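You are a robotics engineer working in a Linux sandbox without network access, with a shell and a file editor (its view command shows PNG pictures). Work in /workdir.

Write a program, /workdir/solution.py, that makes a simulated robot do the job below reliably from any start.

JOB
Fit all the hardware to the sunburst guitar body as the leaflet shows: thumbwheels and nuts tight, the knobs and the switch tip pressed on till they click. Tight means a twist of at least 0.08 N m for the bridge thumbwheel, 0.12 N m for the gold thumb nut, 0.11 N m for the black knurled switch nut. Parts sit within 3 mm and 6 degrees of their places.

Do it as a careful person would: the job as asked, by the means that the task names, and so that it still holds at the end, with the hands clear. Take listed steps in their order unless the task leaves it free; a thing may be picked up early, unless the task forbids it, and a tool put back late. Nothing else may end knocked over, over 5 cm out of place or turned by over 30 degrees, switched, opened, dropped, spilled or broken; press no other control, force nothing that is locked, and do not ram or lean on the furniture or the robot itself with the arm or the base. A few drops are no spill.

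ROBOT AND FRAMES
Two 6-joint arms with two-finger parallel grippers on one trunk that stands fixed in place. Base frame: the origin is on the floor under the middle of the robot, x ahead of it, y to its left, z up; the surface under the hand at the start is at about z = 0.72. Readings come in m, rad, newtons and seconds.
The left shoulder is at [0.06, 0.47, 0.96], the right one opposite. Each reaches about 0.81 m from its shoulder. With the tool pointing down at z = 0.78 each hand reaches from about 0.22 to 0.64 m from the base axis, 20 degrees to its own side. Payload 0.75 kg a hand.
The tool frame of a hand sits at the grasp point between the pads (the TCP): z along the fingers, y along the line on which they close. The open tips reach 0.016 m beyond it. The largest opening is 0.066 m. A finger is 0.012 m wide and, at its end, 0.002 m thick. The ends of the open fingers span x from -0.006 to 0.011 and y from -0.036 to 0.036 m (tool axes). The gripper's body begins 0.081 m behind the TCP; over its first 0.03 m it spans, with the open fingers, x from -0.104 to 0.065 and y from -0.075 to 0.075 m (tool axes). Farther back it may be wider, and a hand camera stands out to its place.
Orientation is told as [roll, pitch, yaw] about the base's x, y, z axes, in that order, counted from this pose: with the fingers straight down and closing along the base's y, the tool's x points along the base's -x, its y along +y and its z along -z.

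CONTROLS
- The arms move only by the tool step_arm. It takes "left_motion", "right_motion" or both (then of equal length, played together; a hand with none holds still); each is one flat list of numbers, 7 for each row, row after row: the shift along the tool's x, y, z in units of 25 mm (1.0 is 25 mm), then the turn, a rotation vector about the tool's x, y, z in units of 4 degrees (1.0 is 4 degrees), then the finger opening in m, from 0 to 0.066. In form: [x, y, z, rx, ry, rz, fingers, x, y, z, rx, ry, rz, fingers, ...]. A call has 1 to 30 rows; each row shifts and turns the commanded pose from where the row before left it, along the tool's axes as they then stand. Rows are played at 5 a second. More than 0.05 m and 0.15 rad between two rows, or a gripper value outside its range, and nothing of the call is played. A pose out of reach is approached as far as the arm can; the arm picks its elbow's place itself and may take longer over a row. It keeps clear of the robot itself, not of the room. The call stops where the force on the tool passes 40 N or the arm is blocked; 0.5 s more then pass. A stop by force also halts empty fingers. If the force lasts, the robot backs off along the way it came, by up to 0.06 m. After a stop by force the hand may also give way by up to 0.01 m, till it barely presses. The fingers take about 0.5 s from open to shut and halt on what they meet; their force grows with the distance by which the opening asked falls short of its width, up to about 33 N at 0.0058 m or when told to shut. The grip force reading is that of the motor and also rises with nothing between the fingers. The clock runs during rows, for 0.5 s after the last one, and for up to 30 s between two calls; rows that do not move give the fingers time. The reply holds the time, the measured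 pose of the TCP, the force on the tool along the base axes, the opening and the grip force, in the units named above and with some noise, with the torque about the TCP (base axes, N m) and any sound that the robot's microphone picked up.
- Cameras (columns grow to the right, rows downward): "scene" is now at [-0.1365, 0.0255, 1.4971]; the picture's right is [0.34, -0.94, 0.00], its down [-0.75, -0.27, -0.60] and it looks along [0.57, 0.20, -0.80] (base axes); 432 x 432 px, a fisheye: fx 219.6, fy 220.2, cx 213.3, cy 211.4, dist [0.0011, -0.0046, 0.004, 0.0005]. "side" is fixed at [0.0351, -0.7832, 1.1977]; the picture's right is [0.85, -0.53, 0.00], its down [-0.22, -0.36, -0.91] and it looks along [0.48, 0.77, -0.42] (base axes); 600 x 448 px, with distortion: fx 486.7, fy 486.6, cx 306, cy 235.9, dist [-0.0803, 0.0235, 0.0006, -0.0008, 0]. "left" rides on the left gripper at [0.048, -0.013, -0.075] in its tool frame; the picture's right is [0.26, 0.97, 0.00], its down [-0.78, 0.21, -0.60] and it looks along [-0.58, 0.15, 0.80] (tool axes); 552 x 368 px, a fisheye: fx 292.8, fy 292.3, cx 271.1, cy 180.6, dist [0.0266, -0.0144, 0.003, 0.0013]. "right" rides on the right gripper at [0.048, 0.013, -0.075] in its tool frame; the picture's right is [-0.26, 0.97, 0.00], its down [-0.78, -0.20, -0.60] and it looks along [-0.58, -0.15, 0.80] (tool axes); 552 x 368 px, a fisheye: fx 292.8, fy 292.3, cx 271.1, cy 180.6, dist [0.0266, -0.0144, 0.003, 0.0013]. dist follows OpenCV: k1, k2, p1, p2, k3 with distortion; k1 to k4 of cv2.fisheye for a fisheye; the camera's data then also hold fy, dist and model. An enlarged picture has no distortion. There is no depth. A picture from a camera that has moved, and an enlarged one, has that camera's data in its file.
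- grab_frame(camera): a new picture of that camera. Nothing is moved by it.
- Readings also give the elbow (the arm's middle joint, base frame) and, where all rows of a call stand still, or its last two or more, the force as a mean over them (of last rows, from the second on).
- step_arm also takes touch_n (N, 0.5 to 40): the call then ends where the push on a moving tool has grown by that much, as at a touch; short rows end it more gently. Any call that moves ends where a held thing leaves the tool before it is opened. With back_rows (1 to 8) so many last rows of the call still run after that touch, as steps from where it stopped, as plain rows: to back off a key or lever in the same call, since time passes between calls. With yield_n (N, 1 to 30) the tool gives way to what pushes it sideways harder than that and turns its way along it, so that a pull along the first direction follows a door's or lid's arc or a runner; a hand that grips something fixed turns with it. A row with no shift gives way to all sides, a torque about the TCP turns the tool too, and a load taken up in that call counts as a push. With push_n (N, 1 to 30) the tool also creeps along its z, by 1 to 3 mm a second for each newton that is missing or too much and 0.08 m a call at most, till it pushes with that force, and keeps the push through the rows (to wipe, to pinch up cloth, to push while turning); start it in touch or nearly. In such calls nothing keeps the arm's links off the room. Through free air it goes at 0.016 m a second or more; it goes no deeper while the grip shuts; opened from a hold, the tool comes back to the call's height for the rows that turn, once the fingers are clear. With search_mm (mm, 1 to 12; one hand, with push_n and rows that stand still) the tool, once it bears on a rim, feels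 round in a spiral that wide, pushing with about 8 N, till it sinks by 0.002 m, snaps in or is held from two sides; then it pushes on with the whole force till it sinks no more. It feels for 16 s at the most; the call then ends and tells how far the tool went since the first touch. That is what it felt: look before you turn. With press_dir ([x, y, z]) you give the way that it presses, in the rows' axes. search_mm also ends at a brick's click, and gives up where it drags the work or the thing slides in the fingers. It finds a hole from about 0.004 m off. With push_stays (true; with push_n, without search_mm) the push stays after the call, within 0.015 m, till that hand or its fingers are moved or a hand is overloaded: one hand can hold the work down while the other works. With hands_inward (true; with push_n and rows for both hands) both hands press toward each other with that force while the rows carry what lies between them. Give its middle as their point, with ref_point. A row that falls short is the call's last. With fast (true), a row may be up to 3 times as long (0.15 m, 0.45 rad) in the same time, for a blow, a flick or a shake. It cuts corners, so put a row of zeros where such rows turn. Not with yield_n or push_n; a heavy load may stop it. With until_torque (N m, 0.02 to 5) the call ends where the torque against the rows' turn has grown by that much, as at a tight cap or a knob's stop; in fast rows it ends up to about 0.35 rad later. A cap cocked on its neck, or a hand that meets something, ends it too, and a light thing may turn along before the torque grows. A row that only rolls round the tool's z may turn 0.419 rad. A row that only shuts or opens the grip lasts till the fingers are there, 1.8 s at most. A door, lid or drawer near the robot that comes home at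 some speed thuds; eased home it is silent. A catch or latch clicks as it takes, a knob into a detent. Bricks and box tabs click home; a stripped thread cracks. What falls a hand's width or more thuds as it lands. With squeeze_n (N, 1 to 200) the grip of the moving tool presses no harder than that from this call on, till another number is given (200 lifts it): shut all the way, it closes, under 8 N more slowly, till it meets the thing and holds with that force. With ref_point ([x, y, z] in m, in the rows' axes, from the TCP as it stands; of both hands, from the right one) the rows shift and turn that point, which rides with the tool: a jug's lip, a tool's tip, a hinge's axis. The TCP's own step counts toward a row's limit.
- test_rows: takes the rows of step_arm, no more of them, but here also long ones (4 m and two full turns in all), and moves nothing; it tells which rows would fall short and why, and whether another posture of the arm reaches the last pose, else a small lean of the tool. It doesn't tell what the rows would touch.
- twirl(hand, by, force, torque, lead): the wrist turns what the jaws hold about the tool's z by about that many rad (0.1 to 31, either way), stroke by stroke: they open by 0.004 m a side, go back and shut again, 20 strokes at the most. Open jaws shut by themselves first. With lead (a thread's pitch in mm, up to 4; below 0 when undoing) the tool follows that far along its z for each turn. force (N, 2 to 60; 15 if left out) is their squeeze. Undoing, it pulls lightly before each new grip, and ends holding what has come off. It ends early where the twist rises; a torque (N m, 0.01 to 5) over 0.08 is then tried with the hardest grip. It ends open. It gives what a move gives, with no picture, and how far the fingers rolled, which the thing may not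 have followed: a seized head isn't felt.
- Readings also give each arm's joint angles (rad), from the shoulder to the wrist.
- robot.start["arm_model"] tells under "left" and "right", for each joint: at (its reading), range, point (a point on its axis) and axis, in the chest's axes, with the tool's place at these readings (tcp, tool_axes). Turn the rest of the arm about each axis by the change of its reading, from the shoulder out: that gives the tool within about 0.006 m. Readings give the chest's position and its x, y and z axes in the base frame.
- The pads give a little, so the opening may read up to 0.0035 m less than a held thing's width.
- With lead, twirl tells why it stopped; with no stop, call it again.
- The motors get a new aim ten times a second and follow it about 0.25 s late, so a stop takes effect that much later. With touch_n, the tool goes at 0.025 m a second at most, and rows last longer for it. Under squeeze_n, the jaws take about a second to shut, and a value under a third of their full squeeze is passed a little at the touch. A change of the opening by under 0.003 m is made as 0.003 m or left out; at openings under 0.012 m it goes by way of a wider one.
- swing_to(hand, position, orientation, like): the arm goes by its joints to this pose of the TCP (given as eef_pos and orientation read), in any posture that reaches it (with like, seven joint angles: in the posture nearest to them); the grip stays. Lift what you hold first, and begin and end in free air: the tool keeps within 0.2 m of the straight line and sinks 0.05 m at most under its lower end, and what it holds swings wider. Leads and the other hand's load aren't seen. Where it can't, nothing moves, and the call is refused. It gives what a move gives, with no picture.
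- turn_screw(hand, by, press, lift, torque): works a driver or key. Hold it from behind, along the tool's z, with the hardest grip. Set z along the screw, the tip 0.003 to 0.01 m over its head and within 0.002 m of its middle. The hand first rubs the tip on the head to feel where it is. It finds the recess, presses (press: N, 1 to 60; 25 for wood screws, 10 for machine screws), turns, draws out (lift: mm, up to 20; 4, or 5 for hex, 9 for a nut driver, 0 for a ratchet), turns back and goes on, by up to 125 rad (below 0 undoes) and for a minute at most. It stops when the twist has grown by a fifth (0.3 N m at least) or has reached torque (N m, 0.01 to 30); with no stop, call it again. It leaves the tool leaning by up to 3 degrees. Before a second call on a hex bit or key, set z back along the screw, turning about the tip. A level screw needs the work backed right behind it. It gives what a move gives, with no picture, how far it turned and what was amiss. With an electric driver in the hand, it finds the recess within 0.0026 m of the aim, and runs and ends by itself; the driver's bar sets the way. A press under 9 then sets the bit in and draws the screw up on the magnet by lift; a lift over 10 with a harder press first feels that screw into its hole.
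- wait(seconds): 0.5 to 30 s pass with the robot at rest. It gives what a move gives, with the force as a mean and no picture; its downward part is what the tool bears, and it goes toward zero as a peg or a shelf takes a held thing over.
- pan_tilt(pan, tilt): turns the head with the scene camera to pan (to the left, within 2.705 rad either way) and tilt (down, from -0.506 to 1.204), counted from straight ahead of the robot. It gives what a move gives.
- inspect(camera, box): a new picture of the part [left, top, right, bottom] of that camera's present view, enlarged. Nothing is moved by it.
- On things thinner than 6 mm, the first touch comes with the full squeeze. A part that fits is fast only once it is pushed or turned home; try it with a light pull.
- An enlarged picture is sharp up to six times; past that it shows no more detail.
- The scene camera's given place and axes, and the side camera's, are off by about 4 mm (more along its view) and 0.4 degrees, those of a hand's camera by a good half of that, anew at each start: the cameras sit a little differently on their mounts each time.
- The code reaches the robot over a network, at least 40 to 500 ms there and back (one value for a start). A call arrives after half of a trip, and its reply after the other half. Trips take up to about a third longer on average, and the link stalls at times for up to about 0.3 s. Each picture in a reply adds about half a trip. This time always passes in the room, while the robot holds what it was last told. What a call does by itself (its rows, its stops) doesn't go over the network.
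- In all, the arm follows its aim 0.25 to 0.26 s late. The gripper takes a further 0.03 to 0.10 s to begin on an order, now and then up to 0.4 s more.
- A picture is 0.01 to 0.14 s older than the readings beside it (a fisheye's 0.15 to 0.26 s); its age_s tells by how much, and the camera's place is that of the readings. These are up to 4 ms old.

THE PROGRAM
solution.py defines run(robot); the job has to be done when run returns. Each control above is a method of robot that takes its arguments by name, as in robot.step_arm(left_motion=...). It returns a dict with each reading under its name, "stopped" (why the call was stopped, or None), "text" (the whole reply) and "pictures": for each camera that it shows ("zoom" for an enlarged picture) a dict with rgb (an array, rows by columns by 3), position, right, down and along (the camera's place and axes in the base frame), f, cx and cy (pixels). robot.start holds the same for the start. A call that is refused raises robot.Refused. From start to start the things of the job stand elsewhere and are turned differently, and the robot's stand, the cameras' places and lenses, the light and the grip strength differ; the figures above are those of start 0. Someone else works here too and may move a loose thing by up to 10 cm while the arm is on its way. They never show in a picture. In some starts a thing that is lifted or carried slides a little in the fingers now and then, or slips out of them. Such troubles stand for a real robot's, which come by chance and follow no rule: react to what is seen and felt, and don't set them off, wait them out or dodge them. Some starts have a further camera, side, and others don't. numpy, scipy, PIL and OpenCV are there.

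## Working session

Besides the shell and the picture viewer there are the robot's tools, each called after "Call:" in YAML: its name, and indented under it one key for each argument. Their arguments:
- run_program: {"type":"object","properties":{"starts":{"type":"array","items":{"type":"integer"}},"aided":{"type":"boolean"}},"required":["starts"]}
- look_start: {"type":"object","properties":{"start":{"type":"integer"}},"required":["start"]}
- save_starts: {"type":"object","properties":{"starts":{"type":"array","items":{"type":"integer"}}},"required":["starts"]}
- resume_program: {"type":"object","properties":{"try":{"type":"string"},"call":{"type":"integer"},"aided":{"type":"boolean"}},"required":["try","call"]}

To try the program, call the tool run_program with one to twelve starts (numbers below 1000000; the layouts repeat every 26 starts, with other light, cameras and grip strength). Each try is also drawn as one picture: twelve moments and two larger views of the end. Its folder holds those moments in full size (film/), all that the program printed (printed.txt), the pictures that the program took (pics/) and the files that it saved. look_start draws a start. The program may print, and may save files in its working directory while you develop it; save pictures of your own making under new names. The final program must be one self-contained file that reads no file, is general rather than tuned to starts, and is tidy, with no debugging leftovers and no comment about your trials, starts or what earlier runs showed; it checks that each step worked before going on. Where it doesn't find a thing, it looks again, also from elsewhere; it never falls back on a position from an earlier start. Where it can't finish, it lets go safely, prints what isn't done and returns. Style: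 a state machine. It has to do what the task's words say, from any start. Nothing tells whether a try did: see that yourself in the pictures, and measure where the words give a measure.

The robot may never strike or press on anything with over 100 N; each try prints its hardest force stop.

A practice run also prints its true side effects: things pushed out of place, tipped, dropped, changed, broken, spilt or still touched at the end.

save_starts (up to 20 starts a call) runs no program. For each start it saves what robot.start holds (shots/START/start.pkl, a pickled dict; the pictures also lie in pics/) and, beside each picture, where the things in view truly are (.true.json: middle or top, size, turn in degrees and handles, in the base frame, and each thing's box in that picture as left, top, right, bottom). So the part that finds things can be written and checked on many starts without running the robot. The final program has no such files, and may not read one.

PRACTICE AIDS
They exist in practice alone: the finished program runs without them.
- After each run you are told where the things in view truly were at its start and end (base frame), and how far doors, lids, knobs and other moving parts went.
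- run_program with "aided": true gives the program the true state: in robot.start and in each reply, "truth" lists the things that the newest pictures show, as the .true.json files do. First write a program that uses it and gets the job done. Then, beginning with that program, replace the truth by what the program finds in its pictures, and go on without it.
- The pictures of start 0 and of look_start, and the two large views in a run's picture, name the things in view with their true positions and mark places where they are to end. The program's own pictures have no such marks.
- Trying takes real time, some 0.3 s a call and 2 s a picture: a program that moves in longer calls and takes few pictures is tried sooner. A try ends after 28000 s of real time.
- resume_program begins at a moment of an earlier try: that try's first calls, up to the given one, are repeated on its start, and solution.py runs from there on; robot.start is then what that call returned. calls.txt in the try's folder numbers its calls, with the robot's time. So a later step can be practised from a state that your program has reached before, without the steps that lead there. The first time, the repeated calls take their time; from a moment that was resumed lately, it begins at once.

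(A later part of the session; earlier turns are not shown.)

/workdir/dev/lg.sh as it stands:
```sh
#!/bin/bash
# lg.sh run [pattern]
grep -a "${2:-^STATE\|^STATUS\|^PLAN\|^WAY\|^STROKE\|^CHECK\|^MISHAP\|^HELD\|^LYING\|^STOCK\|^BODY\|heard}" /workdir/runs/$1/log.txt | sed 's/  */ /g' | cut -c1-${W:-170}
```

```bash
cd /workdir && for s in 35; do echo == $s; W=150 dev/lg.sh 024_start$s | head -80; done; grep -n "def tip_shape" -A14 src/d_models.py
```

```text
== 35
STATE SURVEY tries 0 real 0.066 cpu 0.26 pic 0
STOCK 20 bridge boa [ 95 -310 0] 0 q0.62; switch tip boa [-186 -362 -4] 89 q0.79
STATE NEXT tries 0 real 274 cpu 30.2 pic 30
STATE PLAN switch tip tries 0 real 274 cpu 30.2 pic 30
STOCK 20 switch tip boa [-186 -362 -4] 89 q0.86; bridge boa [ 95 -310 0] 0 q0.62
PLAN switch tip right from board [-186.1 -362.2 -4. ] lean 89.3 cost 0.00253 16.6 tilt 90 exact False skew 0 gap 29 arc 0
STATE PICK switch tip tries 1 real 311 cpu 32.5 pic 34
LYING switch tip board True 1.11 [ 0.6 0.3 0.7 3.6 0.4 14.1]
STATE CARRY switch tip tries 1 real 336 cpu 33.2 pic 39
STATUS xyz [-273.1 -276.9 -16.6] axis [-9.7 56.5] yaw -80.1 q 0.366
HELD 16.3 [ -0.4 0.1 -1.3 11.9 0. -10.3] 0.366
WAY board 10.6 14 [-109.7 -370.6 5. ]
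STATE PLAN switch tip tries 1 real 371 cpu 33.5 pic 42
PLAN switch tip right from board [-109.7 -370.6 5. ] lean 90 cost 3.05 11.1 tilt 48 exact True skew 0 gap 22 arc 0
STATE PICK switch tip tries 2 real 371 cpu 33.9 pic 42
LYING switch tip board True 0.89 [ 1.5 2.2 1.1 -5.7 3.2 -35. ]
STATE CARRY switch tip tries 2 real 398 cpu 34.3 pic 46
STATUS xyz [-194.1 -283.1 -9.6] axis [-27.3 -50.4] yaw 61.6 q 0.586
HELD 8.8 [ 0.6 -0.6 1. 39.4 15.5 -43.8] 0.586
WAY goal 7.93 0 [ 86.2 -90.9 20.5]
STATE INSERT switch tip tries 2 real 400 cpu 34.5 pic 47
STATUS xyz [ 0.8 2.1 43.2] axis [ 0.1 -0.5] yaw 15.3 q 0.633
STATUS xyz [-0.6 2.2 29.3] axis [-0.1 0.1] yaw 15.5 q 0.631
STATUS xyz [ 0.9 0.4 22.2] axis [0.4 0. ] yaw 15.2 q 0.529
STATUS xyz [-2.4 -0.6 19.4] axis [ 6.5 -1.8] yaw 12.8 q 0.474
STATUS xyz [ 2.7 2.9 23.6] axis [-5.9 -1.9] yaw 15.1 q 0.498
STATUS xyz [ 1.2 1.3 22.9] axis [-1.6 -1.1] yaw 15.3 q 0.519
STATUS xyz [-0.2 1.4 24. ] axis [-4.5 -1.2] yaw 15.3 q 0.632
STATUS xyz [-2.1 -0.9 19.6] axis [ 8.8 -0.9] yaw 13.6 q 0.532
STATUS xyz [ 2.9 2.7 24.3] axis [-18.9 -6.2] yaw 15.4 q 0.668
MISHAP INSERT the part has turned in the fingers
STATE RECOVER switch tip tries 3 real 584 cpu 36.4 pic 65
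STATE CARRY switch tip tries 3 real 594 cpu 36.6 pic 67
STATUS xyz [ 0.4 0.4 51.3] axis [-19.5 -5.5] yaw 15.3 q 0.614
HELD 8.5 [ -4.7 0.4 5. -41.1 -289.5 35.4] 0.614
WAY goal 8.24 0 [ 86.2 -90.9 20.5]
STATE INSERT switch tip tries 3 real 596 cpu 36.6 pic 68
STATUS xyz [ 2.6 -1.4 43.1] axis [-0.5 -0.1] yaw 29.5 q 0.683
STATUS xyz [-0.9 -0.8 27.8] axis [-0.2 0.1] yaw 30 q 0.713
STATUS xyz [-0.5 1.1 22.7] axis [-0.3 -0.3] yaw 30.1 q 0.844
STATUS xyz [-4.9 -0.7 24.7] axis [-3. -3.] yaw 30 q 0.532
STATUS xyz [-5. -1.6 27.1] axis [-2.3 -4.1] yaw 29.8 q 0.635
MISHAP INSERT the part has turned in the fingers
STATE RECOVER switch tip tries 4 real 672 cpu 37.5 pic 78
STATE CARRY switch tip tries 4 real 682 cpu 37.8 pic 80
STATUS xyz [-4.7 -2.5 54.2] axis [-11. -7.3] yaw 29.3 q 0.577
HELD 8.5 [ 1.9 1.1 -9.3 -13.3 -334.6 11. ] 0.577
WAY board 0.308 12.8 [-114. -378. 0.]
STATE PLAN switch tip tries 4 real 717 cpu 38.1 pic 83
PLAN switch tip right from board [-114. -378. 0.] lean 0 cost 3.11 9.79 tilt 40 exact True skew 0 gap 22 arc 0
STATE PICK switch tip tries 5 real 717 cpu 38.3 pic 83
LYING switch tip board True 1.02 [ 6. 1.9 0.6 -0.3 -0.4 0.1]
STATE PLAN switch tip tries 5 real 726 cpu 38.6 pic 85
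PLAN switch tip right from board [-108. -376.1 0.6] lean 0.0288 cost 3.1 9.78 tilt 40 exact True skew 0 gap 22 arc 0
STATE PICK switch tip tries 6 real 726 cpu 38.8 pic 85
LYING switch tip board True 0.999 [0.4 0.1 0.6 3.8 0.4 0. ]
STATE CARRY switch tip tries 6 real 743 cpu 39.3 pic 89
STATUS xyz [-193.8 -292.1 -12.8] axis [ 2.1 -0.7] yaw 80.2 q 0.851
HELD 9 [ 0.8 0.4 -1.4 -29.8 3.2 25.1] 0.851
WAY goal 6.85 0 [ 86.2 -90.9 20.5]
STATE INSERT switch tip tries 6 real 745 cpu 39.4 pic 90
STATUS xyz [-0.1 -0.9 43.1] axis [-0.4 0.1] yaw 29.5 q 0.61
STATUS xyz [ 1.7 1.2 31.6] axis [-0.1 -0.2] yaw 30.1 q 0.58
STATUS xyz [ 0.2 0.4 22.8] axis [-0.3 0.4] yaw 29.8 q 0.69
STATUS xyz [ 0.4 0.5 19.9] axis [-10.7 -4.8] yaw 29.4 q 0.709
MISHAP INSERT the part has turned in the fingers
STATE RECOVER switch tip tries 7 real 802 cpu 40.1 pic 98
STATE CARRY switch tip tries 7 real 812 cpu 40.3 pic 100
STATUS xyz [-0.6 0.3 48.4] axis [-11. -5.] yaw 29.2 q 0.684
HELD 9 [ -2.5 -0.4 1.8 28.5 -235. -13.3] 0.684
WAY body 1.14 12.4 [-100. 10. 0.]
STATE PLAN switch tip tries 7 real 834 cpu 40.6 pic 103
PLAN switch tip right from body [-100. 10. 0.] lean 0 cost 2.68 9.4 tilt 40 exact True skew 0 gap 22 arc 0
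STATE PICK switch tip tries 8 real 834 cpu 40.8 pic 103
LYING switch tip body True 1.02 [ 0.5 -0.9 0.9 0.7 -4.3 -0. ]
STATE CARRY switch tip tries 8 real 853 cpu 41.3 pic 107
STATUS xyz [-185.7 98.9 29.2] axis [0.3 0.1] yaw 29.7 q 0.793
HELD 8.6 [ 0. 0.2 -0.1 -0. 9. 0. ] 0.793
WAY goal 6.69 0 [ 86.2 -90.9 20.5]
STATE INSERT switch tip tries 8 real 854 cpu 41.5 pic 108
139:def tip_shape():
140-    shape = Shape(0.7)
141-    shape.cylinder(5, 0, 17, CREAM, CREAM, rounding=4.7)
142-    return shape
143-
144-
145-def knob_shape(colour):
146-    shape = Shape(1.0)
147-    shape.cylinder(11.9, 0, 15.2, colour, colour, rounding=2.9, hole=(ROUND, 6))
148-    shape.circle(6, 15.3)
149-    shape.paint_level(ROUND, 6, 15.3, GOLD)
150-    shape.paint_level(ROUND, 11.9, 0, colour, facing=-1)
151-    return shape
152-
153-
```

```bash
cd /workdir && for s in 29 32 28 39; do echo == $s; W=130 dev/lg.sh 024_start$s '^STATE [IPRC]\|^STATUS\|^PLAN\|^WAY\|^CHECK\|^MISHAP\|heard' | grep -v "^STATE \(PLAN\|PICK\|CARRY\)" | sed 's/ real.*pic/ pic/; s/switch tip//' | head -75; done
```

```text
== 29
PLAN  right from board [-146.2 -329.2 4.9] lean 90.5 cost 2.08 15.6 tilt 55 exact True skew 0 gap 22 arc 0
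PLAN  right from board [ -99.8 -403.8 5. ] lean 90.4 cost 2.07 16 tilt 55 exact True skew 0 gap 22 arc 0
STATUS xyz [-186.1 -320.1 -9. ] axis [-41.2 39.7] yaw -43.3 q 0.841
WAY goal 12.8 0 [ 86.2 -90.9 20.5]
STATE INSERT  tries 3 pic 49
STATUS xyz [-0.2 -1. 38.9] axis [0.3 0.4] yaw 45 q 0.728
STATUS xyz [ 0.8 -0.2 32. ] axis [-0.3 -0.5] yaw 45 q 0.725
STATUS xyz [ 0.3 0.7 22.6] axis [-0.2 -0.1] yaw 44.9 q 0.682
STATUS xyz [-0.4 0. 19.7] axis [-11. -9.] yaw 45.6 q 0.613
MISHAP INSERT the part has turned in the fingers
STATE RECOVER  tries 4 pic 57
STATUS xyz [-1.6 -0.8 43.2] axis [-11.9 -10.3] yaw 46 q 0.767
WAY body 1.85 12.2 [ -80. -120. 0.]
PLAN  left from body [ -80. -120. 0.] lean 0 cost 2.72 9.13 tilt 40 exact True skew 0 gap 22 arc 0
STATUS xyz [-166.2 -29.6 26.5] axis [-1. -0.] yaw -30.1 q 0.709
WAY goal 6.48 0 [ 86.2 -90.9 20.5]
STATE INSERT  tries 5 pic 67
STATUS xyz [-1. -2.4 44.7] axis [0.5 0.4] yaw -45.1 q 0.48
STATUS xyz [-0.1 -0.5 28.4] axis [ 0.1 -0.3] yaw -45.1 q 0.735
STATUS xyz [ 1.7 -1.9 23.5] axis [-0.4 0.4] yaw -44.5 q 0.62
STATUS xyz [ 0.1 -0.7 23.2] axis [ 0. -0.1] yaw -45.1 q 0.725
STATUS xyz [ 0.4 -0.9 19.2] axis [-6.7 7.3] yaw -45.1 q 0.71
MISHAP INSERT the part has turned in the fingers
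STATE RECOVER  tries 6 pic 77
STATUS xyz [-0. -0.5 49.5] axis [-7.4 8.5] yaw -45.1 q 0.325
WAY body 1.26 12.1 [-100. -160. 0.]
PLAN  left from body [-100. -160. 0.] lean 0 cost 2.69 9.18 tilt 40 exact True skew 0 gap 22 arc 0
STATUS xyz [-185.9 -67.4 28.2] axis [-0.5 0.9] yaw -75 q 0.557
WAY goal 6.46 0 [ 86.2 -90.9 20.5]
STATE INSERT  tries 7 pic 87
STATUS xyz [-2.5 -3.5 42.8] axis [0. 0.6] yaw -44.9 q 0.456
STATUS xyz [ 1.1 0.7 30. ] axis [-0. -0.3] yaw -44.8 q 0.667
STATUS xyz [ 0.2 -0.1 23.3] axis [ 0.3 -0.5] yaw -45.2 q 0.733
STATUS xyz [-0.3 0. 19.7] axis [-7.2 6.6] yaw -45.5 q 0.669
MISHAP INSERT the part has turned in the fingers
STATE RECOVER  tries 8 pic 95
STATUS xyz [-1.5 -0.2 48.4] axis [-9.3 9.8] yaw -46.1 q 0.475
WAY body 0.935 12.2 [-100. -160. 0.]
PLAN  left from body [-100. -160. 0.] lean 0 cost 2.69 9.18 tilt 40 exact True skew 0 gap 22 arc 0
STATUS xyz [-185.1 -66.6 27.5] axis [-0.8 0.6] yaw -75.1 q 0.575
WAY goal 6.45 0 [ 86.2 -90.9 20.5]
STATE INSERT  tries 9 pic 105
STATUS xyz [-1. -2.9 44.6] axis [-0. 0.5] yaw -45.2 q 0.403
STATUS xyz [-1.9 0.7 26.6] axis [ 0.5 -0.6] yaw -45.1 q 0.682
STATUS xyz [ 1.9 -1. 23.8] axis [-0.2 0.1] yaw -44.7 q 0.637
STATUS xyz [ 1.5 -0.4 23.5] axis [-0.2 -0.2] yaw -45.1 q 0.611
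STATUS xyz [-0.4 -0. 19.9] axis [-5.7 4.9] yaw -46.2 q 0.713
MISHAP INSERT the part has turned in the fingers
STATE RECOVER  tries 10 pic 115
STATUS xyz [-0.8 -0.2 49. ] axis [-6.7 6.2] yaw -46.3 q 0.408
WAY body 1.37 12.2 [-100. -160. 0.]
PLAN  left from body [-100. -160. 0.] lean 0 cost 2.69 9.19 tilt 40 exact True skew 0 gap 22 arc 0
STATUS xyz [-184.8 -67.3 28.2] axis [0. 1.3] yaw -75.2 q 0.559
WAY goal 6.48 0 [ 86.2 -90.9 20.5]
STATE INSERT  tries 11 pic 125
STATUS xyz [-1.2 -3.6 44.2] axis [0.3 0.2] yaw -45 q 0.476
STATUS xyz [-1.1 0.3 29.5] axis [ 0.3 -0.2] yaw -45.2 q 0.658
STATUS xyz [ 1.1 -0.1 23.4] axis [ 0.3 -0.5] yaw -44.6 q 0.666
STATUS xyz [ 0.4 -0.6 19. ] axis [-7. 7.2] yaw -45.1 q 0.704
MISHAP INSERT the part has turned in the fingers
STATE RECOVER  tries 12 pic 133
STATUS xyz [-0.2 -0.6 47.1] axis [-7.6 7.7] yaw -45.1 q 0.494
WAY body 1.22 12.2 [-100. -160. 0.]
PLAN  left from body [-100. -160. 0.] lean 0 cost 2.69 9.15 tilt 40 exact True skew 0 gap 22 arc 0
STATUS xyz [-183.5 -66.9 31.1] axis [-1. 0.8] yaw -75 q 0.556
WAY goal 6.53 0 [ 86.2 -90.9 20.5]
STATE INSERT  tries 13 pic 143
STATUS xyz [-2.5 -1.1 39. ] axis [ 0.6 -0. ] yaw -45.3 q 0.639
STATUS xyz [-0.6 -1.4 26.6] axis [ 0.5 -0.1] yaw -45.2 q 0.678
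STATUS xyz [ 2.5 -1.3 23.7] axis [-0.5 0.5] yaw -45.2 q 0.646
STATUS xyz [ 3.5 -0.5 23.7] axis [-0.5 0.2] yaw -44.8 q 0.647
STATUS xyz [ 2.2 -1.1 23.7] axis [-0.4 0.3] yaw -45.2 q 0.659
STATUS xyz [ 1.7 -1.5 23.9] axis [-0.5 0.6] yaw -44.7 q 0.601
STATUS xyz [ 0.5 -0.9 22.1] axis [0.2 0. ] yaw -45.1 q 0.512
STATUS xyz [-0.3 -0. 18.9] axis [-4.5 3.9] yaw -45.6 q 0.708
== 32
PLAN  right from board [ 134.2 -279.4 5. ] lean 89.1 cost 3.58 19.1 tilt 112 exact False skew 0 gap 22 arc 0
STATUS xyz [ 48.3 -197.2 -6.7] axis [57.3 -0.2] yaw 0.222 q 0.483
WAY board 0.749 14.4 [ -81.5 -402. 5. ]
PLAN  right from board [ -81.5 -402. 5. ] lean 90 cost 3.01 11.4 tilt 48 exact True skew 0 gap 22 arc 0
STATUS xyz [-167.4 -320.1 -9. ] axis [-57.2 0.2] yaw -0.116 q 0.673
WAY goal 8.14 0 [ 86.2 -90.9 20.5]
STATE INSERT  tries 2 pic 46
STATUS xyz [-1.4 -0.1 40.3] axis [2. 1.5] yaw 45.3 q 0.604
STATUS xyz [-1.1 0.6 29.7] axis [-0.1 0. ] yaw 44.9 q 0.655
STATUS xyz [ 1.5 -0.9 23.3] axis [-0.1 -0.7] yaw 44.5 q 0.643
STATUS xyz [-0.1 -0.6 22.9] axis [-0.1 -0.3] yaw 44.9 q 0.646
STATUS xyz [-4.2 -5.1 19. ] axis [-0.5 -0.1] yaw 45.5 q 0.25
STATUS xyz [ 2.8 1.9 21.5] axis [-17.6 -19.4] yaw 44.7 q 0.654
MISHAP INSERT the part has turned in the fingers
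STATE RECOVER  tries 3 pic 58
STATUS xyz [ 0.2 2. 53.3] axis [-17.9 -19.1] yaw 44 q 0.765
WAY body 0.529 14.9 [-90. -80. 0.]
PLAN  right from body [-90. -80. 0.] lean 0 cost 3.66 12.4 tilt 46 exact True skew 0 gap 22 arc 0
STATUS xyz [-177.1 9.3 29.1] axis [-0.3 -1. ] yaw 75 q 0.838
WAY goal 9.08 0 [ 86.2 -90.9 20.5]
STATE INSERT  tries 4 pic 68
STATUS xyz [-1.4 0.7 41.4] axis [0.7 0.6] yaw 45.4 q 0.598
STATUS xyz [-0.2 0.2 28.5] axis [0.2 0.3] yaw 44.9 q 0.659
STATUS xyz [-0.4 -0.2 21.7] axis [-0.5 -0.3] yaw 44.9 q 0.697
STATUS xyz [-0.1 -0.7 20.7] axis [-13.4 -12.8] yaw 45.4 q 0.711
MISHAP INSERT the part has turned in the fingers
STATE RECOVER  tries 5 pic 76
STATUS xyz [ 0.5 -1.1 49.9] axis [-13.9 -13.3] yaw 45.2 q 0.751
WAY body 1.19 15.3 [-60. -70. 0.]
PLAN  right from body [-60. -70. 0.] lean 0 cost 3.6 12.2 tilt 46 exact True skew 0 gap 22 arc 0
STATUS xyz [-145.7 20.6 27.9] axis [-0. -0.4] yaw 74.5 q 0.781
WAY goal 8.59 0 [ 86.2 -90.9 20.5]
STATE INSERT  tries 6 pic 86
STATUS xyz [-0.5 3.3 42.4] axis [0. 0.4] yaw 45.3 q 0.536
STATUS xyz [ 1.3 1.9 32.2] axis [-0.6 -0.2] yaw 44.9 q 0.574
STATUS xyz [ 0.2 -0.1 22.5] axis [ 0.1 -0.1] yaw 44.9 q 0.69
STATUS xyz [ 1.1 0.9 19.7] axis [-8.2 -9.8] yaw 46.3 q 0.558
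MISHAP INSERT the part has turned in the fingers
STATE RECOVER  tries 7 pic 94
STATUS xyz [ 1.6 0.3 49.9] axis [-7. -9.] yaw 46.2 q 0.614
WAY body 1.79 15.1 [-80. -40. 0.]
PLAN  right from body [-80. -40. 0.] lean 0 cost 3.58 12.1 tilt 46 exact True skew 0 gap 22 arc 0
STATUS xyz [-167.8 49.4 28.1] axis [ 0.1 -0.8] yaw 75 q 0.822
WAY goal 8.62 0 [ 86.2 -90.9 20.5]
STATE INSERT  tries 8 pic 104
STATUS xyz [ 0.7 0.5 43.7] axis [ 0.2 -0.1] yaw 45.2 q 0.558
STATUS xyz [ 1.9 0.7 29.6] axis [0.3 0.4] yaw 45.2 q 0.666
STATUS xyz [-0. 0.2 23. ] axis [ 0. -0.2] yaw 44.7 q 0.662
STATUS xyz [-0.9 -1.1 18.9] axis [-0.4 0.9] yaw 45.5 q 0.527
STATE PRESS  tries 8 pic 112
STATE RELEASE  tries 8 pic 112
STATE CHECK  tries 8 pic 112
CHECK  seen True q 0.832 xyz [-1. -0.7 20. ] axis [-0.1 0. ] yaw 45.5 fastened False
STATE REGRIP  tries 9 pic 114
PLAN  right from body [ 85.2 -91.6 20. ] lean 0.138 cost 8.18 12.1 tilt 46 exact True skew 0 gap 6 arc 0
STATE PRESS  tries 9 pic 119
R t 498 rows 2 touch [ 4.2 2.6 11.1 13.5 -20.7 4.2] F [ 0.2 -0.3 4.1] Mz -0.04 gap 4.9 grip 0.1 stopped in row 3 (right hand): the
MISHAP PRESS stopped in row 3 (right hand): the held thing left the tool; the commanded pose is now the measured one
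STATE RECOVER  tries 10 pic 119
STATE CHECK  tries 10 pic 119
CHECK  seen True q 0.938 xyz [-0.4 -0.6 15.3] axis [-3.8 -2.3] yaw 45.5 fastened True
== 28
PLAN  right from board [ 51.9 -255.4 4.9] lean 89.7 cost 4.02 11 tilt 45 exact True skew 0 gap 22 arc 0
STATUS xyz [ -35.3 -170.5 -8.4] axis [ 28.8 -49.5] yaw -60.2 q 0.791
WAY goal 6.37 0 [ 86.2 -90.9 20.5]
STATE INSERT  tries 1 pic 39
STATUS xyz [ 0.2 0. 39.9] axis [-0.1 0.1] yaw -44.9 q 0.793
STATUS xyz [ 0.3 -0.1 29.9] axis [0. 0.1] yaw -44.9 q 0.984
STATUS xyz [-0.7 0.9 21.7] axis [ 0.4 -0.2] yaw -44.7 q 0.921
R t 170 rows 2 touch [ 12.9 -1.6 11.9 6.3 -37.3 5.8] F [8. 2. 9.2] Mz 0.08 gap 8.6 grip 33.3 heard: snap
STATUS xyz [-0.9 0.7 14.4] axis [ 2.5 -3.4] yaw -46.4 q 0.779
STATE PRESS  tries 1 pic 47
STATE RELEASE  tries 1 pic 47
STATE CHECK  tries 1 pic 47
CHECK  seen True q 0.558 xyz [-0.7 0.4 15.8] axis [ 1.9 -4.2] yaw -46.4 fastened True
== 39
PLAN  right from board [ 20.6 -277.7 5. ] lean 90 cost 2.91 12.3 tilt 52.5 exact True skew 0 gap 22 arc 0
STATUS xyz [ -66.7 -193.7 -10.5] axis [-57.2 -2.7] yaw 2.65 q 0.662
WAY goal 8.96 0 [ 86.2 -90.9 20.5]
STATE INSERT  tries 1 pic 39
MISHAP INSERT stopped in row 3 (right hand): the held thing left the tool; the commanded pose is now the measured one
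STATE RECOVER  tries 2 pic 39
PLAN  right from board [ 45.9 -236. 4.9] lean 89.8 cost 4.01 11.2 tilt 45 exact True skew 0 gap 22 arc 0
PLAN  right from board [ -5.9 -279. 4.8] lean 89 cost 3.7 10.9 tilt 45 exact True skew 0 gap 22 arc 0
STATUS xyz [ -92.7 -193.3 -9. ] axis [-17.2 -54.6] yaw 72.5 q 0.613
WAY goal 7.24 0 [ 86.2 -90.9 20.5]
STATE INSERT  tries 6 pic 62
STATUS xyz [ 2. 0.2 43.5] axis [-0.3 -0.3] yaw -90 q 0.63
STATUS xyz [ 0.4 -0.5 29.5] axis [-0.2 -0.3] yaw 89.9 q 0.616
STATUS xyz [ 1.6 3.8 25.7] axis [-0.6 -0.8] yaw 89.7 q 0.536
STATUS xyz [ 1.6 2.1 23. ] axis [ 0.1 -1.1] yaw 89.9 q 0.633
STATUS xyz [ 1.1 1.1 22.7] axis [0.1 1.6] yaw 89.9 q 0.591
R t 324 rows 1 touch [-0.2 -1. -2.2 0.1 -0.2 3.8] F [2.3 2.9 2.2] Mz 0.05 gap 8.7 grip 25.8 heard: snap
STATUS xyz [ 1.5 -3.4 14.9] axis [-7.1 4.9] yaw -86.2 q 0.662
MISHAP INSERT the part has gone down beside its seat
STATE RECOVER  tries 7 pic 74
STATUS xyz [ 1.5 -3.1 15.9] axis [-4.8 6.3] yaw -83.8 q 0.589
WAY goal 7.13 0 [ 86.2 -90.9 20.5]
STATE INSERT  tries 7 pic 77
MISHAP INSERT stopped in row 6 (right hand): the force on the tool passed its limit at 40 N (the readings are from after the stop)
STATE RECOVER  tries 8 pic 77
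STATUS xyz [ 1.8 -3.2 19.2] axis [-9.7 9.3] yaw -71.2 q 0.753
WAY goal 7.08 0 [ 86.2 -90.9 20.5]
STATE INSERT  tries 8 pic 80
R t 335 rows 41 miss [ 17.1 -20.9 -27.4 -258.6 106.4 2145.3] F [-1.8 -0.1 1.6] Mz -0.01 gap 8.4 grip 25.6 stopped in row 3 (right 
MISHAP INSERT stopped in row 3 (right hand): the force on the tool passed its limit at 40 N (the readings are from after the stop)
STATE RECOVER  tries 9 pic 80
STATUS xyz [ 7.9 -1.4 98.3] axis [-12.1 7.6] yaw -72 q 0.565
WAY goal 7.08 0 [ 86.2 -90.9 20.5]
STATE INSERT  tries 9 pic 83
STATUS xyz [-1. -0.4 43.4] axis [0.1 0. ] yaw -14.8 q 0.508
STATUS xyz [-1. -0.4 30.1] axis [0.2 0.1] yaw -14.8 q 0.506
STATUS xyz [ 1.8 1.5 26. ] axis [-0.5 -0.1] yaw -14.8 q 0.728
STATE PRESS  tries 9 pic 89
STATE RELEASE  tries 9 pic 89
STATE CHECK  tries 9 pic 89
CHECK  seen True q 0.664 xyz [-0.3 0.5 -0.1] axis [-4.2 -3. ] yaw -14.7 fastened True
```

```bash
cd /workdir && grep -a -n "STATE INSERT" runs/024_start29/log.txt | head -3; awk '/STATE INSERT/{c++} c==3' runs/024_start29/log.txt | head -60 | sed 's/  */ /g' | cut -c1-190 | grep -v "^picture"; cat dev/v.py | head -30
```

```text
197:STATE INSERT switch tip tries 3 real 431 cpu 33.7 pic 49
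292:STATE INSERT switch tip tries 5 real 565 cpu 36 pic 67
402:STATE INSERT switch tip tries 7 real 699 cpu 38.4 pic 87
STATE INSERT switch tip tries 7 real 699 cpu 38.4 pic 87
L t 295 rows 10 miss [-1.6 -2.2 -2.5 -3.7 10.5 -5.5] F [-10.1 6.9 0.7] Mz 0.00 gap 8.8 grip 24.8 
L t 296 rows 1 miss [-0.5 -1.4 -0.7 -7.7 -1.4 3.5] F [ 0.1 -1.6 1.6] Mz -0.01 gap 8.8 grip 25.3 
 update 88 doubt 6.7 fit 0.66/254 body 0.67/330 board 0.52/89 by [ 1.8 2.2 -0.2] [ 0.1 -0.1 0.1]
 update 89 doubt 0.677 fit 0.71/735 body 0.23/424 by [ 0.1 -0.2 -0.1] [-0. 0. -0.]
 update 89 doubt 0.677 fit 0.71/735 by [ 0.1 -0.2 -0.1] [-0. -0. 0.]
 update 89 doubt 1.61 part 0.64/118 by [-0.1 -0.1 0. ] [ 0. -0. -0.]
STATUS xyz [-2.5 -3.5 42.8] axis [0. 0.6] yaw -44.9 q 0.456
L t 297 rows 1 miss [ 0.2 -0. -1.2 3. 5.4 -1.7] F [-9.8 7.2 0.1] Mz 0.02 gap 8.8 grip 24.9 
L t 298 rows 2 miss [ 1. 1.1 1. 1.8 -2.9 5.3] F [ 2. -1. 2.1] Mz -0.04 gap 8.8 grip 25.1 
 update 90 doubt 4.28 fit 0.61/264 body 0.62/336 board 0.62/93 by [0.3 0.6 0. ] [ 0. -0. 0.1]
 update 91 doubt 0.78 fit 0.71/882 body 0.25/294 by [ 0.1 -0. -0.1] [ 0. -0. 0.]
 update 91 doubt 0.78 fit 0.71/882 by [ 0.1 -0. -0. ] [-0. -0. 0.]
 update 91 doubt 1.79 part 0.84/138 by [ 0.2 0. -0.1] [0. 0.2 0. ]
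STATUS xyz [ 1.1 0.7 30. ] axis [-0. -0.3] yaw -44.8 q 0.667
L t 300 rows 4 miss [-1.1 -0.9 -0.7 -1.2 4.3 -6.2] F [-1.7 0.4 2. ] Mz -0.02 gap 8.8 grip 25.6 
L t 302 rows 6 touch [ 0.4 -0. 2.9 -1.8 -3.9 -3.2] F [-6.1 5.5 5.8] Mz 0.00 gap 9 grip 25 
 update 92 doubt 4 fit 0.61/217 body 0.57/360 board 0.42/59 by [ 0. 0.2 -0.2] [ 0. -0. 0.]
 update 93 doubt 0.965 fit 0.70/801 body 0.31/268 by [ 0.3 -0.1 -0.2] [-0. -0. 0.]
 update 93 doubt 0.965 fit 0.70/801 by [ 0.3 -0.1 -0.2] [-0. -0. 0.]
 update 93 doubt 1.89 part 0.89/155 by [-0. 0. 0.] [ 0.1 0.8 -0. ]
STATUS xyz [ 0.2 -0.1 23.3] axis [ 0.3 -0.5] yaw -45.2 q 0.733
L t 304 rows 2 touch [ 2.8 -2.5 8.4 -13.1 -15.7 3.9] F [ 3.3 -1.6 5.2] Mz 0.01 gap 9 grip 25.4 
L t 305 rows 2 touch [ 6.5 -4.4 16.7 -25.4 -35.1 1.4] F [ 2.3 -0.3 9.1] Mz 0.03 gap 9 grip 24.5 
L t 306 rows 2 touch [ 10.1 -7.3 25.3 -38.4 -50.7 3.6] F [10.3 -8.6 11.1] Mz 0.04 gap 8.8 grip 25.1 
L t 307 rows 1 touch [-0.2 0.3 0.3 1.3 -1.2 1.6] F [-1.5 1.3 4.4] Mz -0.02 gap 8.8 grip 24.4 
 update 94 doubt 3.08 body 0.53/419 fit 0.62/182 by [0.2 0.3 0.3] [ 0. -0.1 -0. ]
 update 95 doubt 1.2 fit 0.71/779 body 0.25/234 by [ 0.2 -0.1 -0.1] [-0. -0. 0.]
 update 95 doubt 1.2 fit 0.71/779 by [ 0.2 -0.1 -0.1] [-0. -0. 0.]
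 update 95 doubt 2.14 part 0.06/191 by [0. 0.1 0.1] [-0.1 -0. 0. ]
 update 95 doubt 20.3 part 0.89/143 by [2.5 0. 0.4] [ -0.1 -11.7 0. ]
STATUS xyz [-0.3 0. 19.7] axis [-7.2 6.6] yaw -45.5 q 0.669
MISHAP INSERT the part has turned in the fingers
STATE RECOVER switch tip tries 8 real 762 cpu 39.2 pic 95
L t 309 rows 5 miss [-1.2 -0.3 -1.4 1.6 1.7 -8.4] F [-0.4 -1.5 -3.1] Mz 0.01 gap 8.8 grip 25 
 update 96 doubt 7.41 fit 0.66/243 body 0.74/367 board 0.48/179 by [0.2 0.2 0. ] [0. 0.1 0.1]
 update 97 doubt 1.55 body 0.05/335 by [-0. -0. -0.] [-0. 0. -0.]
 update 97 doubt 3.96 part 0.60/184 by [-0.1 0. 0. ] [-0.4 -2.9 0. ]
STATE CARRY switch tip tries 8 real 772 cpu 39.4 pic 97
 update 98 doubt 1.55 body 0.07/335 by [-0. -0. -0.] [ 0. 0. -0.]
 update 98 doubt 3.36 part 0.65/186 by [-0.1 0. 0. ] [-0.2 -1. 0. ]
STATUS xyz [-1.5 -0.2 48.4] axis [-9.3 9.8] yaw -46.1 q 0.475
HELD 8.8 [ -3. -0. 1.7 9.4 -254.2 -3.6] 0.475
WAY body 0.935 12.2 [-100. -160. 0.]
L t 312 rows 9 miss [ 2.1 1.6 0.5 0.9 -10. 5.6] F [ 6.9 -8.9 -2.8] Mz 0.03 gap 8.8 grip 24.7 
L t 313 rows 2 miss [ 1.2 0.1 0.6 -2.8 -7.6 0.8] F [0.3 0.9 1.7] Mz -0.04 gap 8.8 grip 25.2 
 update 99 doubt 5.38 body 0.61/689 board 0.83/217 fit 0.58/100 by [-0.6 1.6 -2.1] [ 0.3 0. -0.2]
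L t 315 rows 5 miss [ 0.5 -0.7 1.7 -6.2 -2.7 1.3] F [ 0.6 -1.8 2. ] Mz -0.01 gap 8.8 grip 25 
import sys,cv2,glob,numpy as np,pickle
run=sys.argv[1]; ims=[]
raw=len(sys.argv)>3
for n in sys.argv[2].split(','):
    if raw:
        d=pickle.load(open('/workdir/runs/%s/v/%04d.pkl'%(run,int(n)),'rb'))[0]; im=cv2.imdecode(d['png'],1)[...,::-1]
        im=np.ascontiguousarray((255*(im/255.)**.75).astype(np.uint8)); cv2.putText(im,n,(3,14),0,.5,(0,255,255),1)
    else:
        im=cv2.imread(glob.glob('/workdir/runs/%s/o/%04d_*'%(run,int(n)))[0])
    s=500/max(im.shape[:2]); im=cv2.resize(im,None,fx=s,fy=s,interpolation=cv2.INTER_AREA if s<1 else cv2.INTER_CUBIC)
    c=np.zeros((500,500,3),np.uint8); c[:im.shape[0],:im.shape[1]]=im; ims.append(c)
k=min(3,len(ims))
while len(ims)%k: ims.append(np.zeros((500,500,3),np.uint8))
cv2.imwrite('/tmp/m1.png',np.vstack([np.hstack(ims[i:i+k]) for i in range(0,len(ims),k)]))
```

```bash
cd /workdir && python3 dev/v.py 024_start29 91,93,95,97,151,153 raw
```

```text
(no output)
```

View /tmp/m1.png

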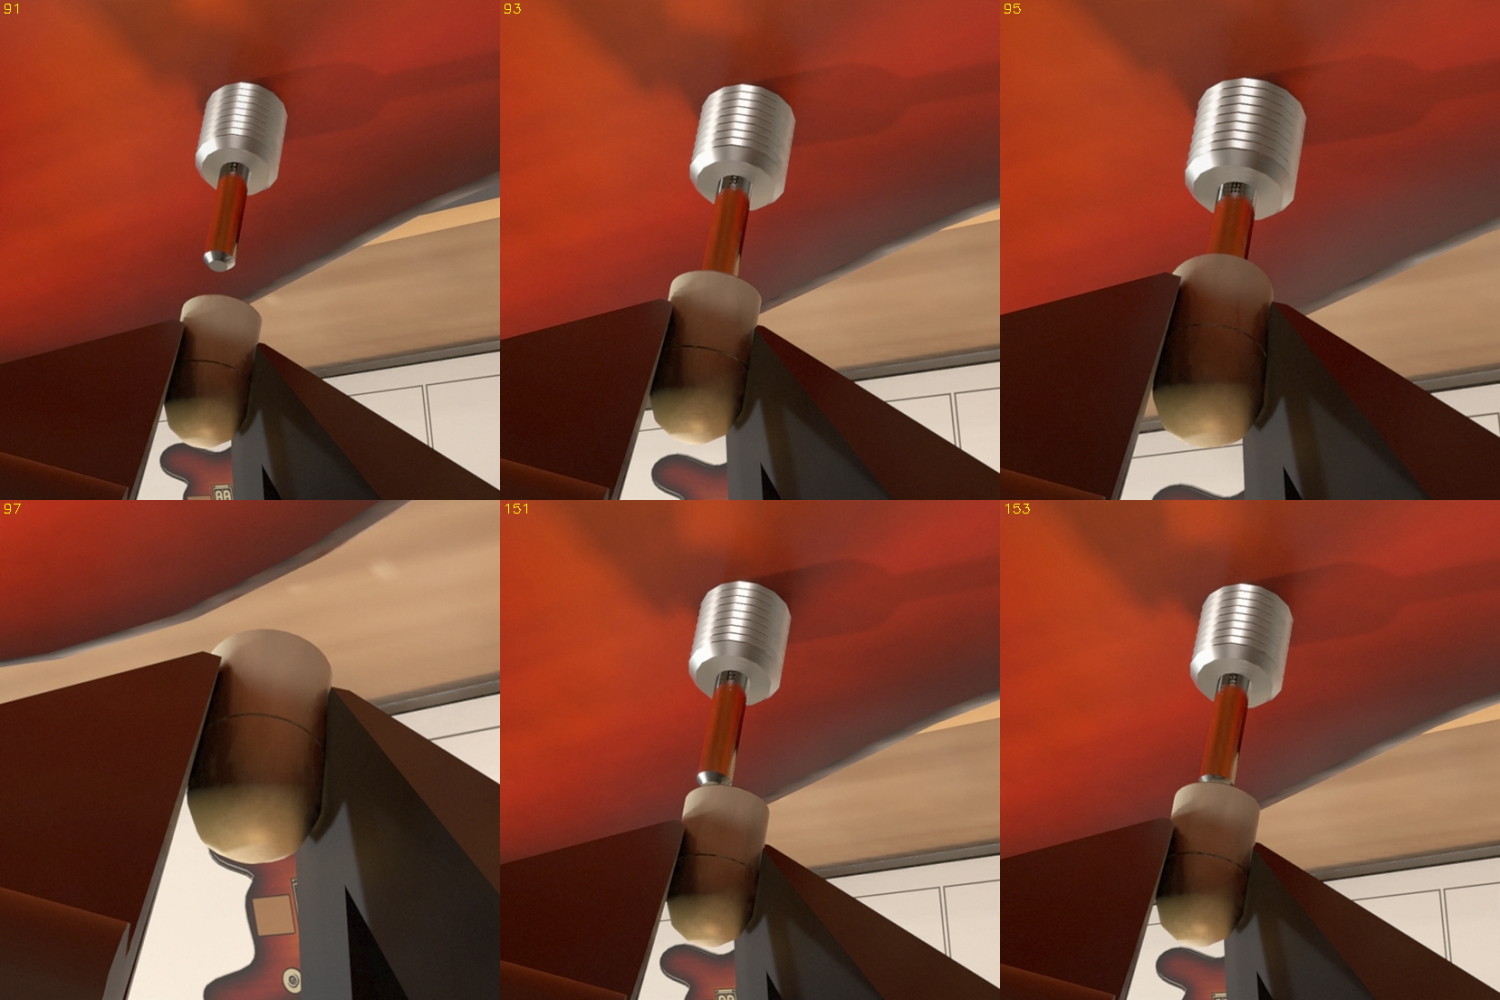

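```bash
cd /workdir && for s in 36 38 33 ; do echo == $s; awk '/^STATE NEXT/{c++} {l[NR]=$0; if($0~/^STATE NEXT/ && 0) s=NR} /^STATE PLAN switch tip/ && !s {s=NR} END{for(i=s;i<=NR;i++) print l[i]}' runs/024_start$s/log.txt > /tmp/t.txt; grep -a '^STATE [IPRCSG]\|^STATUS\|^PLAN\|^WAY\|^CHECK\|^MISHAP\|heard\|^LYING\|^STOCK' /tmp/t.txt | grep -v "^STATE \(PLAN\|PICK\|CARRY\)" | sed 's/  */ /g; s/ real.*pic/ pic/; s/switch tip//' | cut -c1-135 | head -60; done
```

```text
== 36
STOCK 20 coil cover boa [-159 309 0] 7 q0.98;  boa [ 133 -292 5] 89 q0.89; bridge boa [ 58 -332 0] 0 q0.60; amber knob boa [-189 -268 3
PLAN  right from board [ 133.4 -292.1 4.8] lean 89.5 cost 3.73 11 tilt 45 exact True skew 0 gap 22 arc 0
LYING  board True 1.04 [-0.5 1.8 0.7 -0.2 0.3 5. ]
STATUS xyz [ 52.5 -201.9 -10.9] axis [-39.5 -41.4] yaw 46 q 0.394
WAY goal 6.39 0 [ 86.2 -90.9 20.5]
STATE INSERT  tries 1 pic 80
STATUS xyz [-1.9 2.9 43.2] axis [ 0. -0.2] yaw 0.678 q 0.873
STATUS xyz [ 0. 0.4 29.1] axis [-0. 0.2] yaw 0.413 q 0.91
STATUS xyz [ 1.7 1.4 23.5] axis [-0.4 -0.5] yaw -0.271 q 0.903
STATUS xyz [-0.4 0.6 20.9] axis [-0.2 0. ] yaw 0.0622 q 0.904
R t 557 rows 2 touch [ 13. 5. 21.5 24.2 -45.5 16.5] F [9. 5.1 9.9] Mz 0.26 gap 8.7 grip 32.3 heard: snap
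STATUS xyz [-2.9 -0.1 13.9] axis [ 3.6 -3.9] yaw -2.99 q 0.928
MISHAP INSERT the part has gone down beside its seat
STATE RECOVER  tries 2 pic 90
STATUS xyz [-2.6 0.1 15.9] axis [ 5.3 -2.1] yaw -1.81 q 0.935
WAY goal 6.3 0 [ 86.2 -90.9 20.5]
STATE INSERT  tries 2 pic 93
STATUS xyz [-3.3 -0.8 18.1] axis [0.8 1.8] yaw 0.969 q 0.873
MISHAP INSERT stopped in row 5 (right hand): the force on the tool passed its limit at 40 N (the readings are from after the stop); the
STATE RECOVER  tries 3 pic 95
MISHAP RECOVER stopped in row 5 (right hand): the force on the tool passed its limit at 40 N (the readings are from after the stop); th
STATE RECOVER  tries 4 pic 95
MISHAP RECOVER stopped in row 6 (right hand): the force on the tool passed its limit at 40 N (the readings are from after the stop); th
STATE RECOVER  tries 5 pic 95
R t 572 rows 5 miss [ 3.1 2.9 29.8 42.2 -33.3 -5.9] F [ 2.2 2.8 -3.6] Mz 0.12 gap 8.7 grip 33.2 heard: pop
STATUS xyz [ 0.5 3.6 80.1] axis [-0.6 1.8] yaw 2.5 q 0.864
WAY goal 6.27 0 [ 86.2 -90.9 20.5]
STATE INSERT  tries 5 pic 98
STATUS xyz [ 0.4 -0.2 46.8] axis [-0.4 -0.5] yaw 0.306 q 0.784
STATUS xyz [-0. 0.9 29.5] axis [-0.1 -0.1] yaw 0.0884 q 0.946
STATUS xyz [-0.4 1.2 23.7] axis [-0.2 -0.1] yaw 0.233 q 0.913
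STATUS xyz [-0.4 1.2 23.7] axis [-0.2 -0.1] yaw 0.421 q 0.884
STATE PRESS  tries 5 pic 106
STATE RELEASE  tries 5 pic 106
STATE CHECK  tries 5 pic 106
CHECK  seen True q 0.463 xyz [-4.9 -2.8 10.1] axis [6.3 4.1] yaw 0.417 fastened True
== 38
STOCK 20  boa [ 12 -383 5] 89 q0.83; black knob boa [ -54 -457 3] 86 q0.75; bridge boa [ 135 -288 0] 0 q0.57; jack boa [ 13 -451 -2] 77
PLAN  right from board [ 12.1 -382.9 4.7] lean 89.3 cost 2.81 10.9 tilt 48 exact True skew 0 gap 22 arc 0
LYING  board True 0.858 [ 0.4 -0.2 0.8 -2.1 0.5 -3.8]
STATUS xyz [ -74.1 -300.1 -12.5] axis [-14.3 -55.5] yaw 75.5 q 0.668
WAY goal 7.67 0 [ 86.2 -90.9 20.5]
STATE INSERT  tries 1 pic 39
STATUS xyz [ 0.9 0.3 41.9] axis [-0.7 0.1] yaw 60.4 q 0.673
STATUS xyz [-0.5 -0.3 28.7] axis [-0.6 -0.2] yaw 60.1 q 0.751
STATUS xyz [ 0.7 0.9 23.5] axis [-0.3 -0.1] yaw 60.2 q 0.697
STATUS xyz [-1.6 -0.5 20. ] axis [-4.2 -2.2] yaw 63.3 q 0.576
STATE PRESS  tries 1 pic 47
STATE RELEASE  tries 1 pic 47
STATE CHECK  tries 1 pic 47
CHECK  seen False q 0.179 xyz [-1.6 -0.5 20. ] axis [-4.2 -2.2] yaw 63.3 fastened False
STATE REGRIP  tries 2 pic 49
PLAN  right from body [ 84.6 -91.4 20. ] lean 4.72 cost 3.41 10.9 tilt 28 exact True skew 0 gap 6 arc 0
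STATE PRESS  tries 2 pic 55
MISHAP PRESS stopped in row 3 (right hand): the force on the tool passed its limit at 40 N (the readings are from after the stop); the 
STATE RECOVER  tries 3 pic 55
STATE CHECK  tries 3 pic 55
CHECK  seen True q 0.377 xyz [-2.2 -4.9 7.5] axis [-2.7 -4.8] yaw 63.5 fastened False
PLAN  right from body [ 84. -95.8 7.5] lean 5.56 cost 2.01 5.32 tilt 28 exact True skew 0 gap 22 arc 0
LYING  body True 0.454 [ -2.6 -1.6 1. -97.5 65. 0.8]
MISHAP PICK the fingers closed on 3 mm, not on 10 mm
STATE RECOVER  tries 5 pic 61
STATE SEARCH  tries 6 pic 61
STOCK 20 black knob boa [ -54 -457 3] 86 q0.75; bridge boa [ 135 -288 0] 0 q0.57; jack boa [ 13 -451 -2] 77 q0.61;  bod [ 94 -85 5] 89 
STOCK 19 black knob boa [ -54 -457 3] 86 q0.75; bridge boa [ 135 -288 0] 0 q0.57; jack boa [ 13 -451 -2] 77 q0.61
STOCK 20 black knob boa [ -54 -457 3] 86 q0.75; jack boa [ 13 -451 -2] 77 q0.61;  bod [ 94 -85 5] 89 q0.56
STOCK 19 black knob boa [ -54 -457 3] 86 q0.75; jack boa [ 13 -451 -2] 77 q0.61
STOCK 19 black knob boa [ -54 -457 3] 86 q0.75; jack boa [ 13 -451 -2] 77 q0.61; bridge boa [ 135 -288 0] 0 q0.53; washer boa [ -89 -27
STOCK 19 black knob boa [ -53 -457 3] 86 q0.68; jack boa [ 14 -451 -2] 77 q0.63; bridge boa [ 135 -288 0] 0 q0.53; switch nut boa [ -7 
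STOCK 19 black pickup boa [-46 294 0] 1 q0.57; black knob boa [ -53 -457 3] 86 q0.68; jack boa [ 14 -451 -2] 77 q0.63; bridge boa [ 135
STOCK 19 black pickup boa [-46 294 0] 1 q0.57; black knob boa [ -53 -457 3] 86 q0.68; jack boa [ 14 -451 -2] 77 q0.63; bridge boa [ 134
STOCK 19 black pickup boa [-46 294 0] 1 q0.57; black knob boa [ -53 -457 3] 86 q0.68; jack boa [ 14 -451 -2] 77 q0.63; bridge boa [ 134
STOCK 19 bridge boa [ 134 -287 0] 1 q0.58; black pickup boa [-46 294 0] 1 q0.57; black knob boa [ -53 -457 3] 86 q0.68; jack boa [ 13 -
STOCK 19 bridge boa [ 134 -287 0] 1 q0.58; black knob boa [ -53 -457 3] 86 q0.68; jack boa [ 13 -451 -2] 77 q0.58; black pickup boa [-4
STOCK 19 bridge boa [ 134 -287 0] 1 q0.58; black pickup boa [-49 294 0] 1 q0.59; black knob boa [ -53 -457 3] 86 q0.68; black knob boa 
STOCK 19 bridge boa [ 134 -287 0] 1 q0.58; black knob boa [-173 -348 0] 1 q0.58; jack boa [ 14 -451 -2] 77 q0.54; thumbwheel boa [-126 
STOCK 19 bridge boa [ 134 -287 0] 1 q0.58; black knob boa [-173 -348 0] 1 q0.58; jack boa [ 14 -451 -2] 77 q0.54; thumbwheel boa [-126 
STATE GIVE_UP  tries 6 pic 159
== 33
STOCK 20  boa [ -53 -356 5] 90 q0.80
PLAN  right from board [ -53. -355.5 5. ] lean 90.1 cost 2.42 14.3 tilt 60 exact True skew 0 gap 22 arc 0
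LYING  board True 0.764 [-0.4 1. 1.2 0.4 1.6 -3.1]
STATUS xyz [-141.6 -272.5 -10.6] axis [-55.7 13.3] yaw -12.9 q 0.683
WAY goal 11.6 0 [ 86.2 -90.9 20.5]
STATE INSERT  tries 1 pic 40
STATUS xyz [ 0.4 2.4 42.3] axis [-0.1 0.3] yaw 59.7 q 0.792
STATUS xyz [ 2.4 1. 30.4] axis [0.1 0. ] yaw 60 q 0.794
STATUS xyz [-0.1 1.2 21. ] axis [-0. 0.] yaw 60.3 q 0.839
STATUS xyz [-1.5 -1.2 18.1] axis [-1.2 3.1] yaw 61.8 q 0.486
STATE PRESS  tries 1 pic 48
STATE RELEASE  tries 1 pic 48
STATE CHECK  tries 1 pic 48
CHECK  seen True q 0.77 xyz [-0.7 -1.6 20.5] axis [-5.2 -4.1] yaw 62 fastened False
STATE REGRIP  tries 2 pic 50
PLAN  right from body [ 85.5 -92.5 20.5] lean 6.65 cost 0.828 14.3 tilt 15 exact True skew 0 gap 6 arc 0
STATE PRESS  tries 2 pic 55
STATE RELEASE  tries 2 pic 55
STATE CHECK  tries 2 pic 55
CHECK  seen True q 0.76 xyz [-0.7 -0. 21.4] axis [-2.8 -2.5] yaw 61.9 fastened False
STATE REGRIP  tries 3 pic 57
PLAN  right from body [ 85.5 -90.9 21.4] lean 3.75 cost 0.829 14.3 tilt 15 exact True skew 0 gap 6 arc 0
STATE PRESS  tries 3 pic 62
STATE RELEASE  tries 3 pic 62
STATE CHECK  tries 3 pic 62
CHECK  seen True q 0.264 xyz [-3. 0.2 8.2] axis [-6.5 -0.2] yaw 61.8 fastened False
STATE REGRIP  tries 4 pic 64
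PLAN  right from body [ 83.2 -90.7 8.2] lean 6.48 cost 1.38 14.3 tilt 15 exact True skew 0 gap 6 arc 0
STATE PRESS  tries 4 pic 69
STATE RELEASE  tries 4 pic 69
STATE CHECK  tries 4 pic 69
CHECK  seen True q 0.774 xyz [-2.5 -0.3 6. ] axis [-10.2 0.3] yaw 61.8 fastened False
PLAN  right from body [ 83.7 -91.2 6. ] lean 10.2 cost 0.616 1.2 tilt 8 exact True skew 0 gap 22 arc 0
LYING  body True 0.441 [ -1.4 0.8 0.5 -73.9 -163.1 -12.1]
PLAN  right from body [ 82.3 -90.4 6.5] lean 20.1 cost 0.677 1.26 tilt 8 exact True skew 0 gap 22 arc 0
LYING  body True 0.401 [ 5.3 -1.8 0.6 137.8 248.7 27.4]
PLAN  right from body [ 87.7 -92.1 7.1] lean 6.27 cost 0.327 0.905 tilt 8 exact True skew 0 gap 22 arc 0
LYING  body True 0.589 [ -4.9 -0.1 -0.1 54.4 -175.7 -5.2]
PLAN  right from body [ 82.8 -92.3 7.1] lean 16.7 cost 0.995 1.57 tilt 8 exact True skew 0 gap 22 arc 0
LYING  body True 0.352 [ -1. 0. 0. 8.2 -178.8 -18.4]
PLAN  right from body [ 81.8 -92.3 7.1] lean 26.6 cost 0.926 1.65 tilt 15 exact True skew 0 gap 22 arc 0
LYING  body True 0.367 [ 9. 0.3 0.2 -72.3 185.9 -11.8]
PLAN  right from body [ 90.8 -91.8 7.3] lean 15.3 cost 0.916 1.49 tilt 8 exact True skew 0 gap 22 arc 0
LYING  body True 0.334 [ -3.1 -0.3 -0.2 48.9 224.8 22.6]
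PLAN  right from body [ 87.7 -92.2 7. ] lean 5.67 cost 0.347 0.919 tilt 8 exact True skew 0 gap 22 arc 0
LYING  body True 0.492 [ -3.7 -2. 0.2 165.3 -113.7 -4.5]
PLAN  right from body [ 84.2 -94.2 7.2] lean 17.1 cost 0.841 1.4 tilt 8 exact True skew 0 gap 22 arc 0
LYING  body True 0.41 [ 4.7 5.5 0.1 -171.6 117.3 4.2]
PLAN  right from body [ 88.8 -88.5 7.3] lean 5.26 cost 0.348 0.91 tilt 8 exact True skew 0 gap 22 arc 0
LYING  body True 0.499 [ -4.7 -5.5 0.1 156.5 -111.7 -4.5]
PLAN  right from body [ 84.2 -94.1 7.3] lean 16.2 cost 0.826 1.38 tilt 8 exact True skew 0 gap 22 arc 0
LYING  body True 0.455 [ 4.1 4.8 0. -216.5 156.1 6.3]
PLAN  right from body [ 88.2 -89.1 7.3] lean 1.59 cost 0.487 1.04 tilt 8 exact True skew 0 gap 22 arc 0
LYING  body True 0.39 [ -7. -4.2 -0.9 -10.6 -7.7 -0.1]
PLAN  right from body [ 81.4 -93.4 6.4] lean 0.869 cost 0.222 0.773 tilt 8 exact True skew 0 gap 22 arc 0
LYING  body True 0.43 [ 1.3 0.1 1.2 -4.3 -4.5 -0.1]
MISHAP PICK the fingers closed on 4 mm, not on 10 mm
STATE RECOVER  tries 17 pic 97
STATE CHECK  tries 17 pic 97
CHECK  seen True q 0.523 xyz [-3.4 -2.4 8.3] axis [-13.4 -9. ] yaw 61.8 fastened False
```

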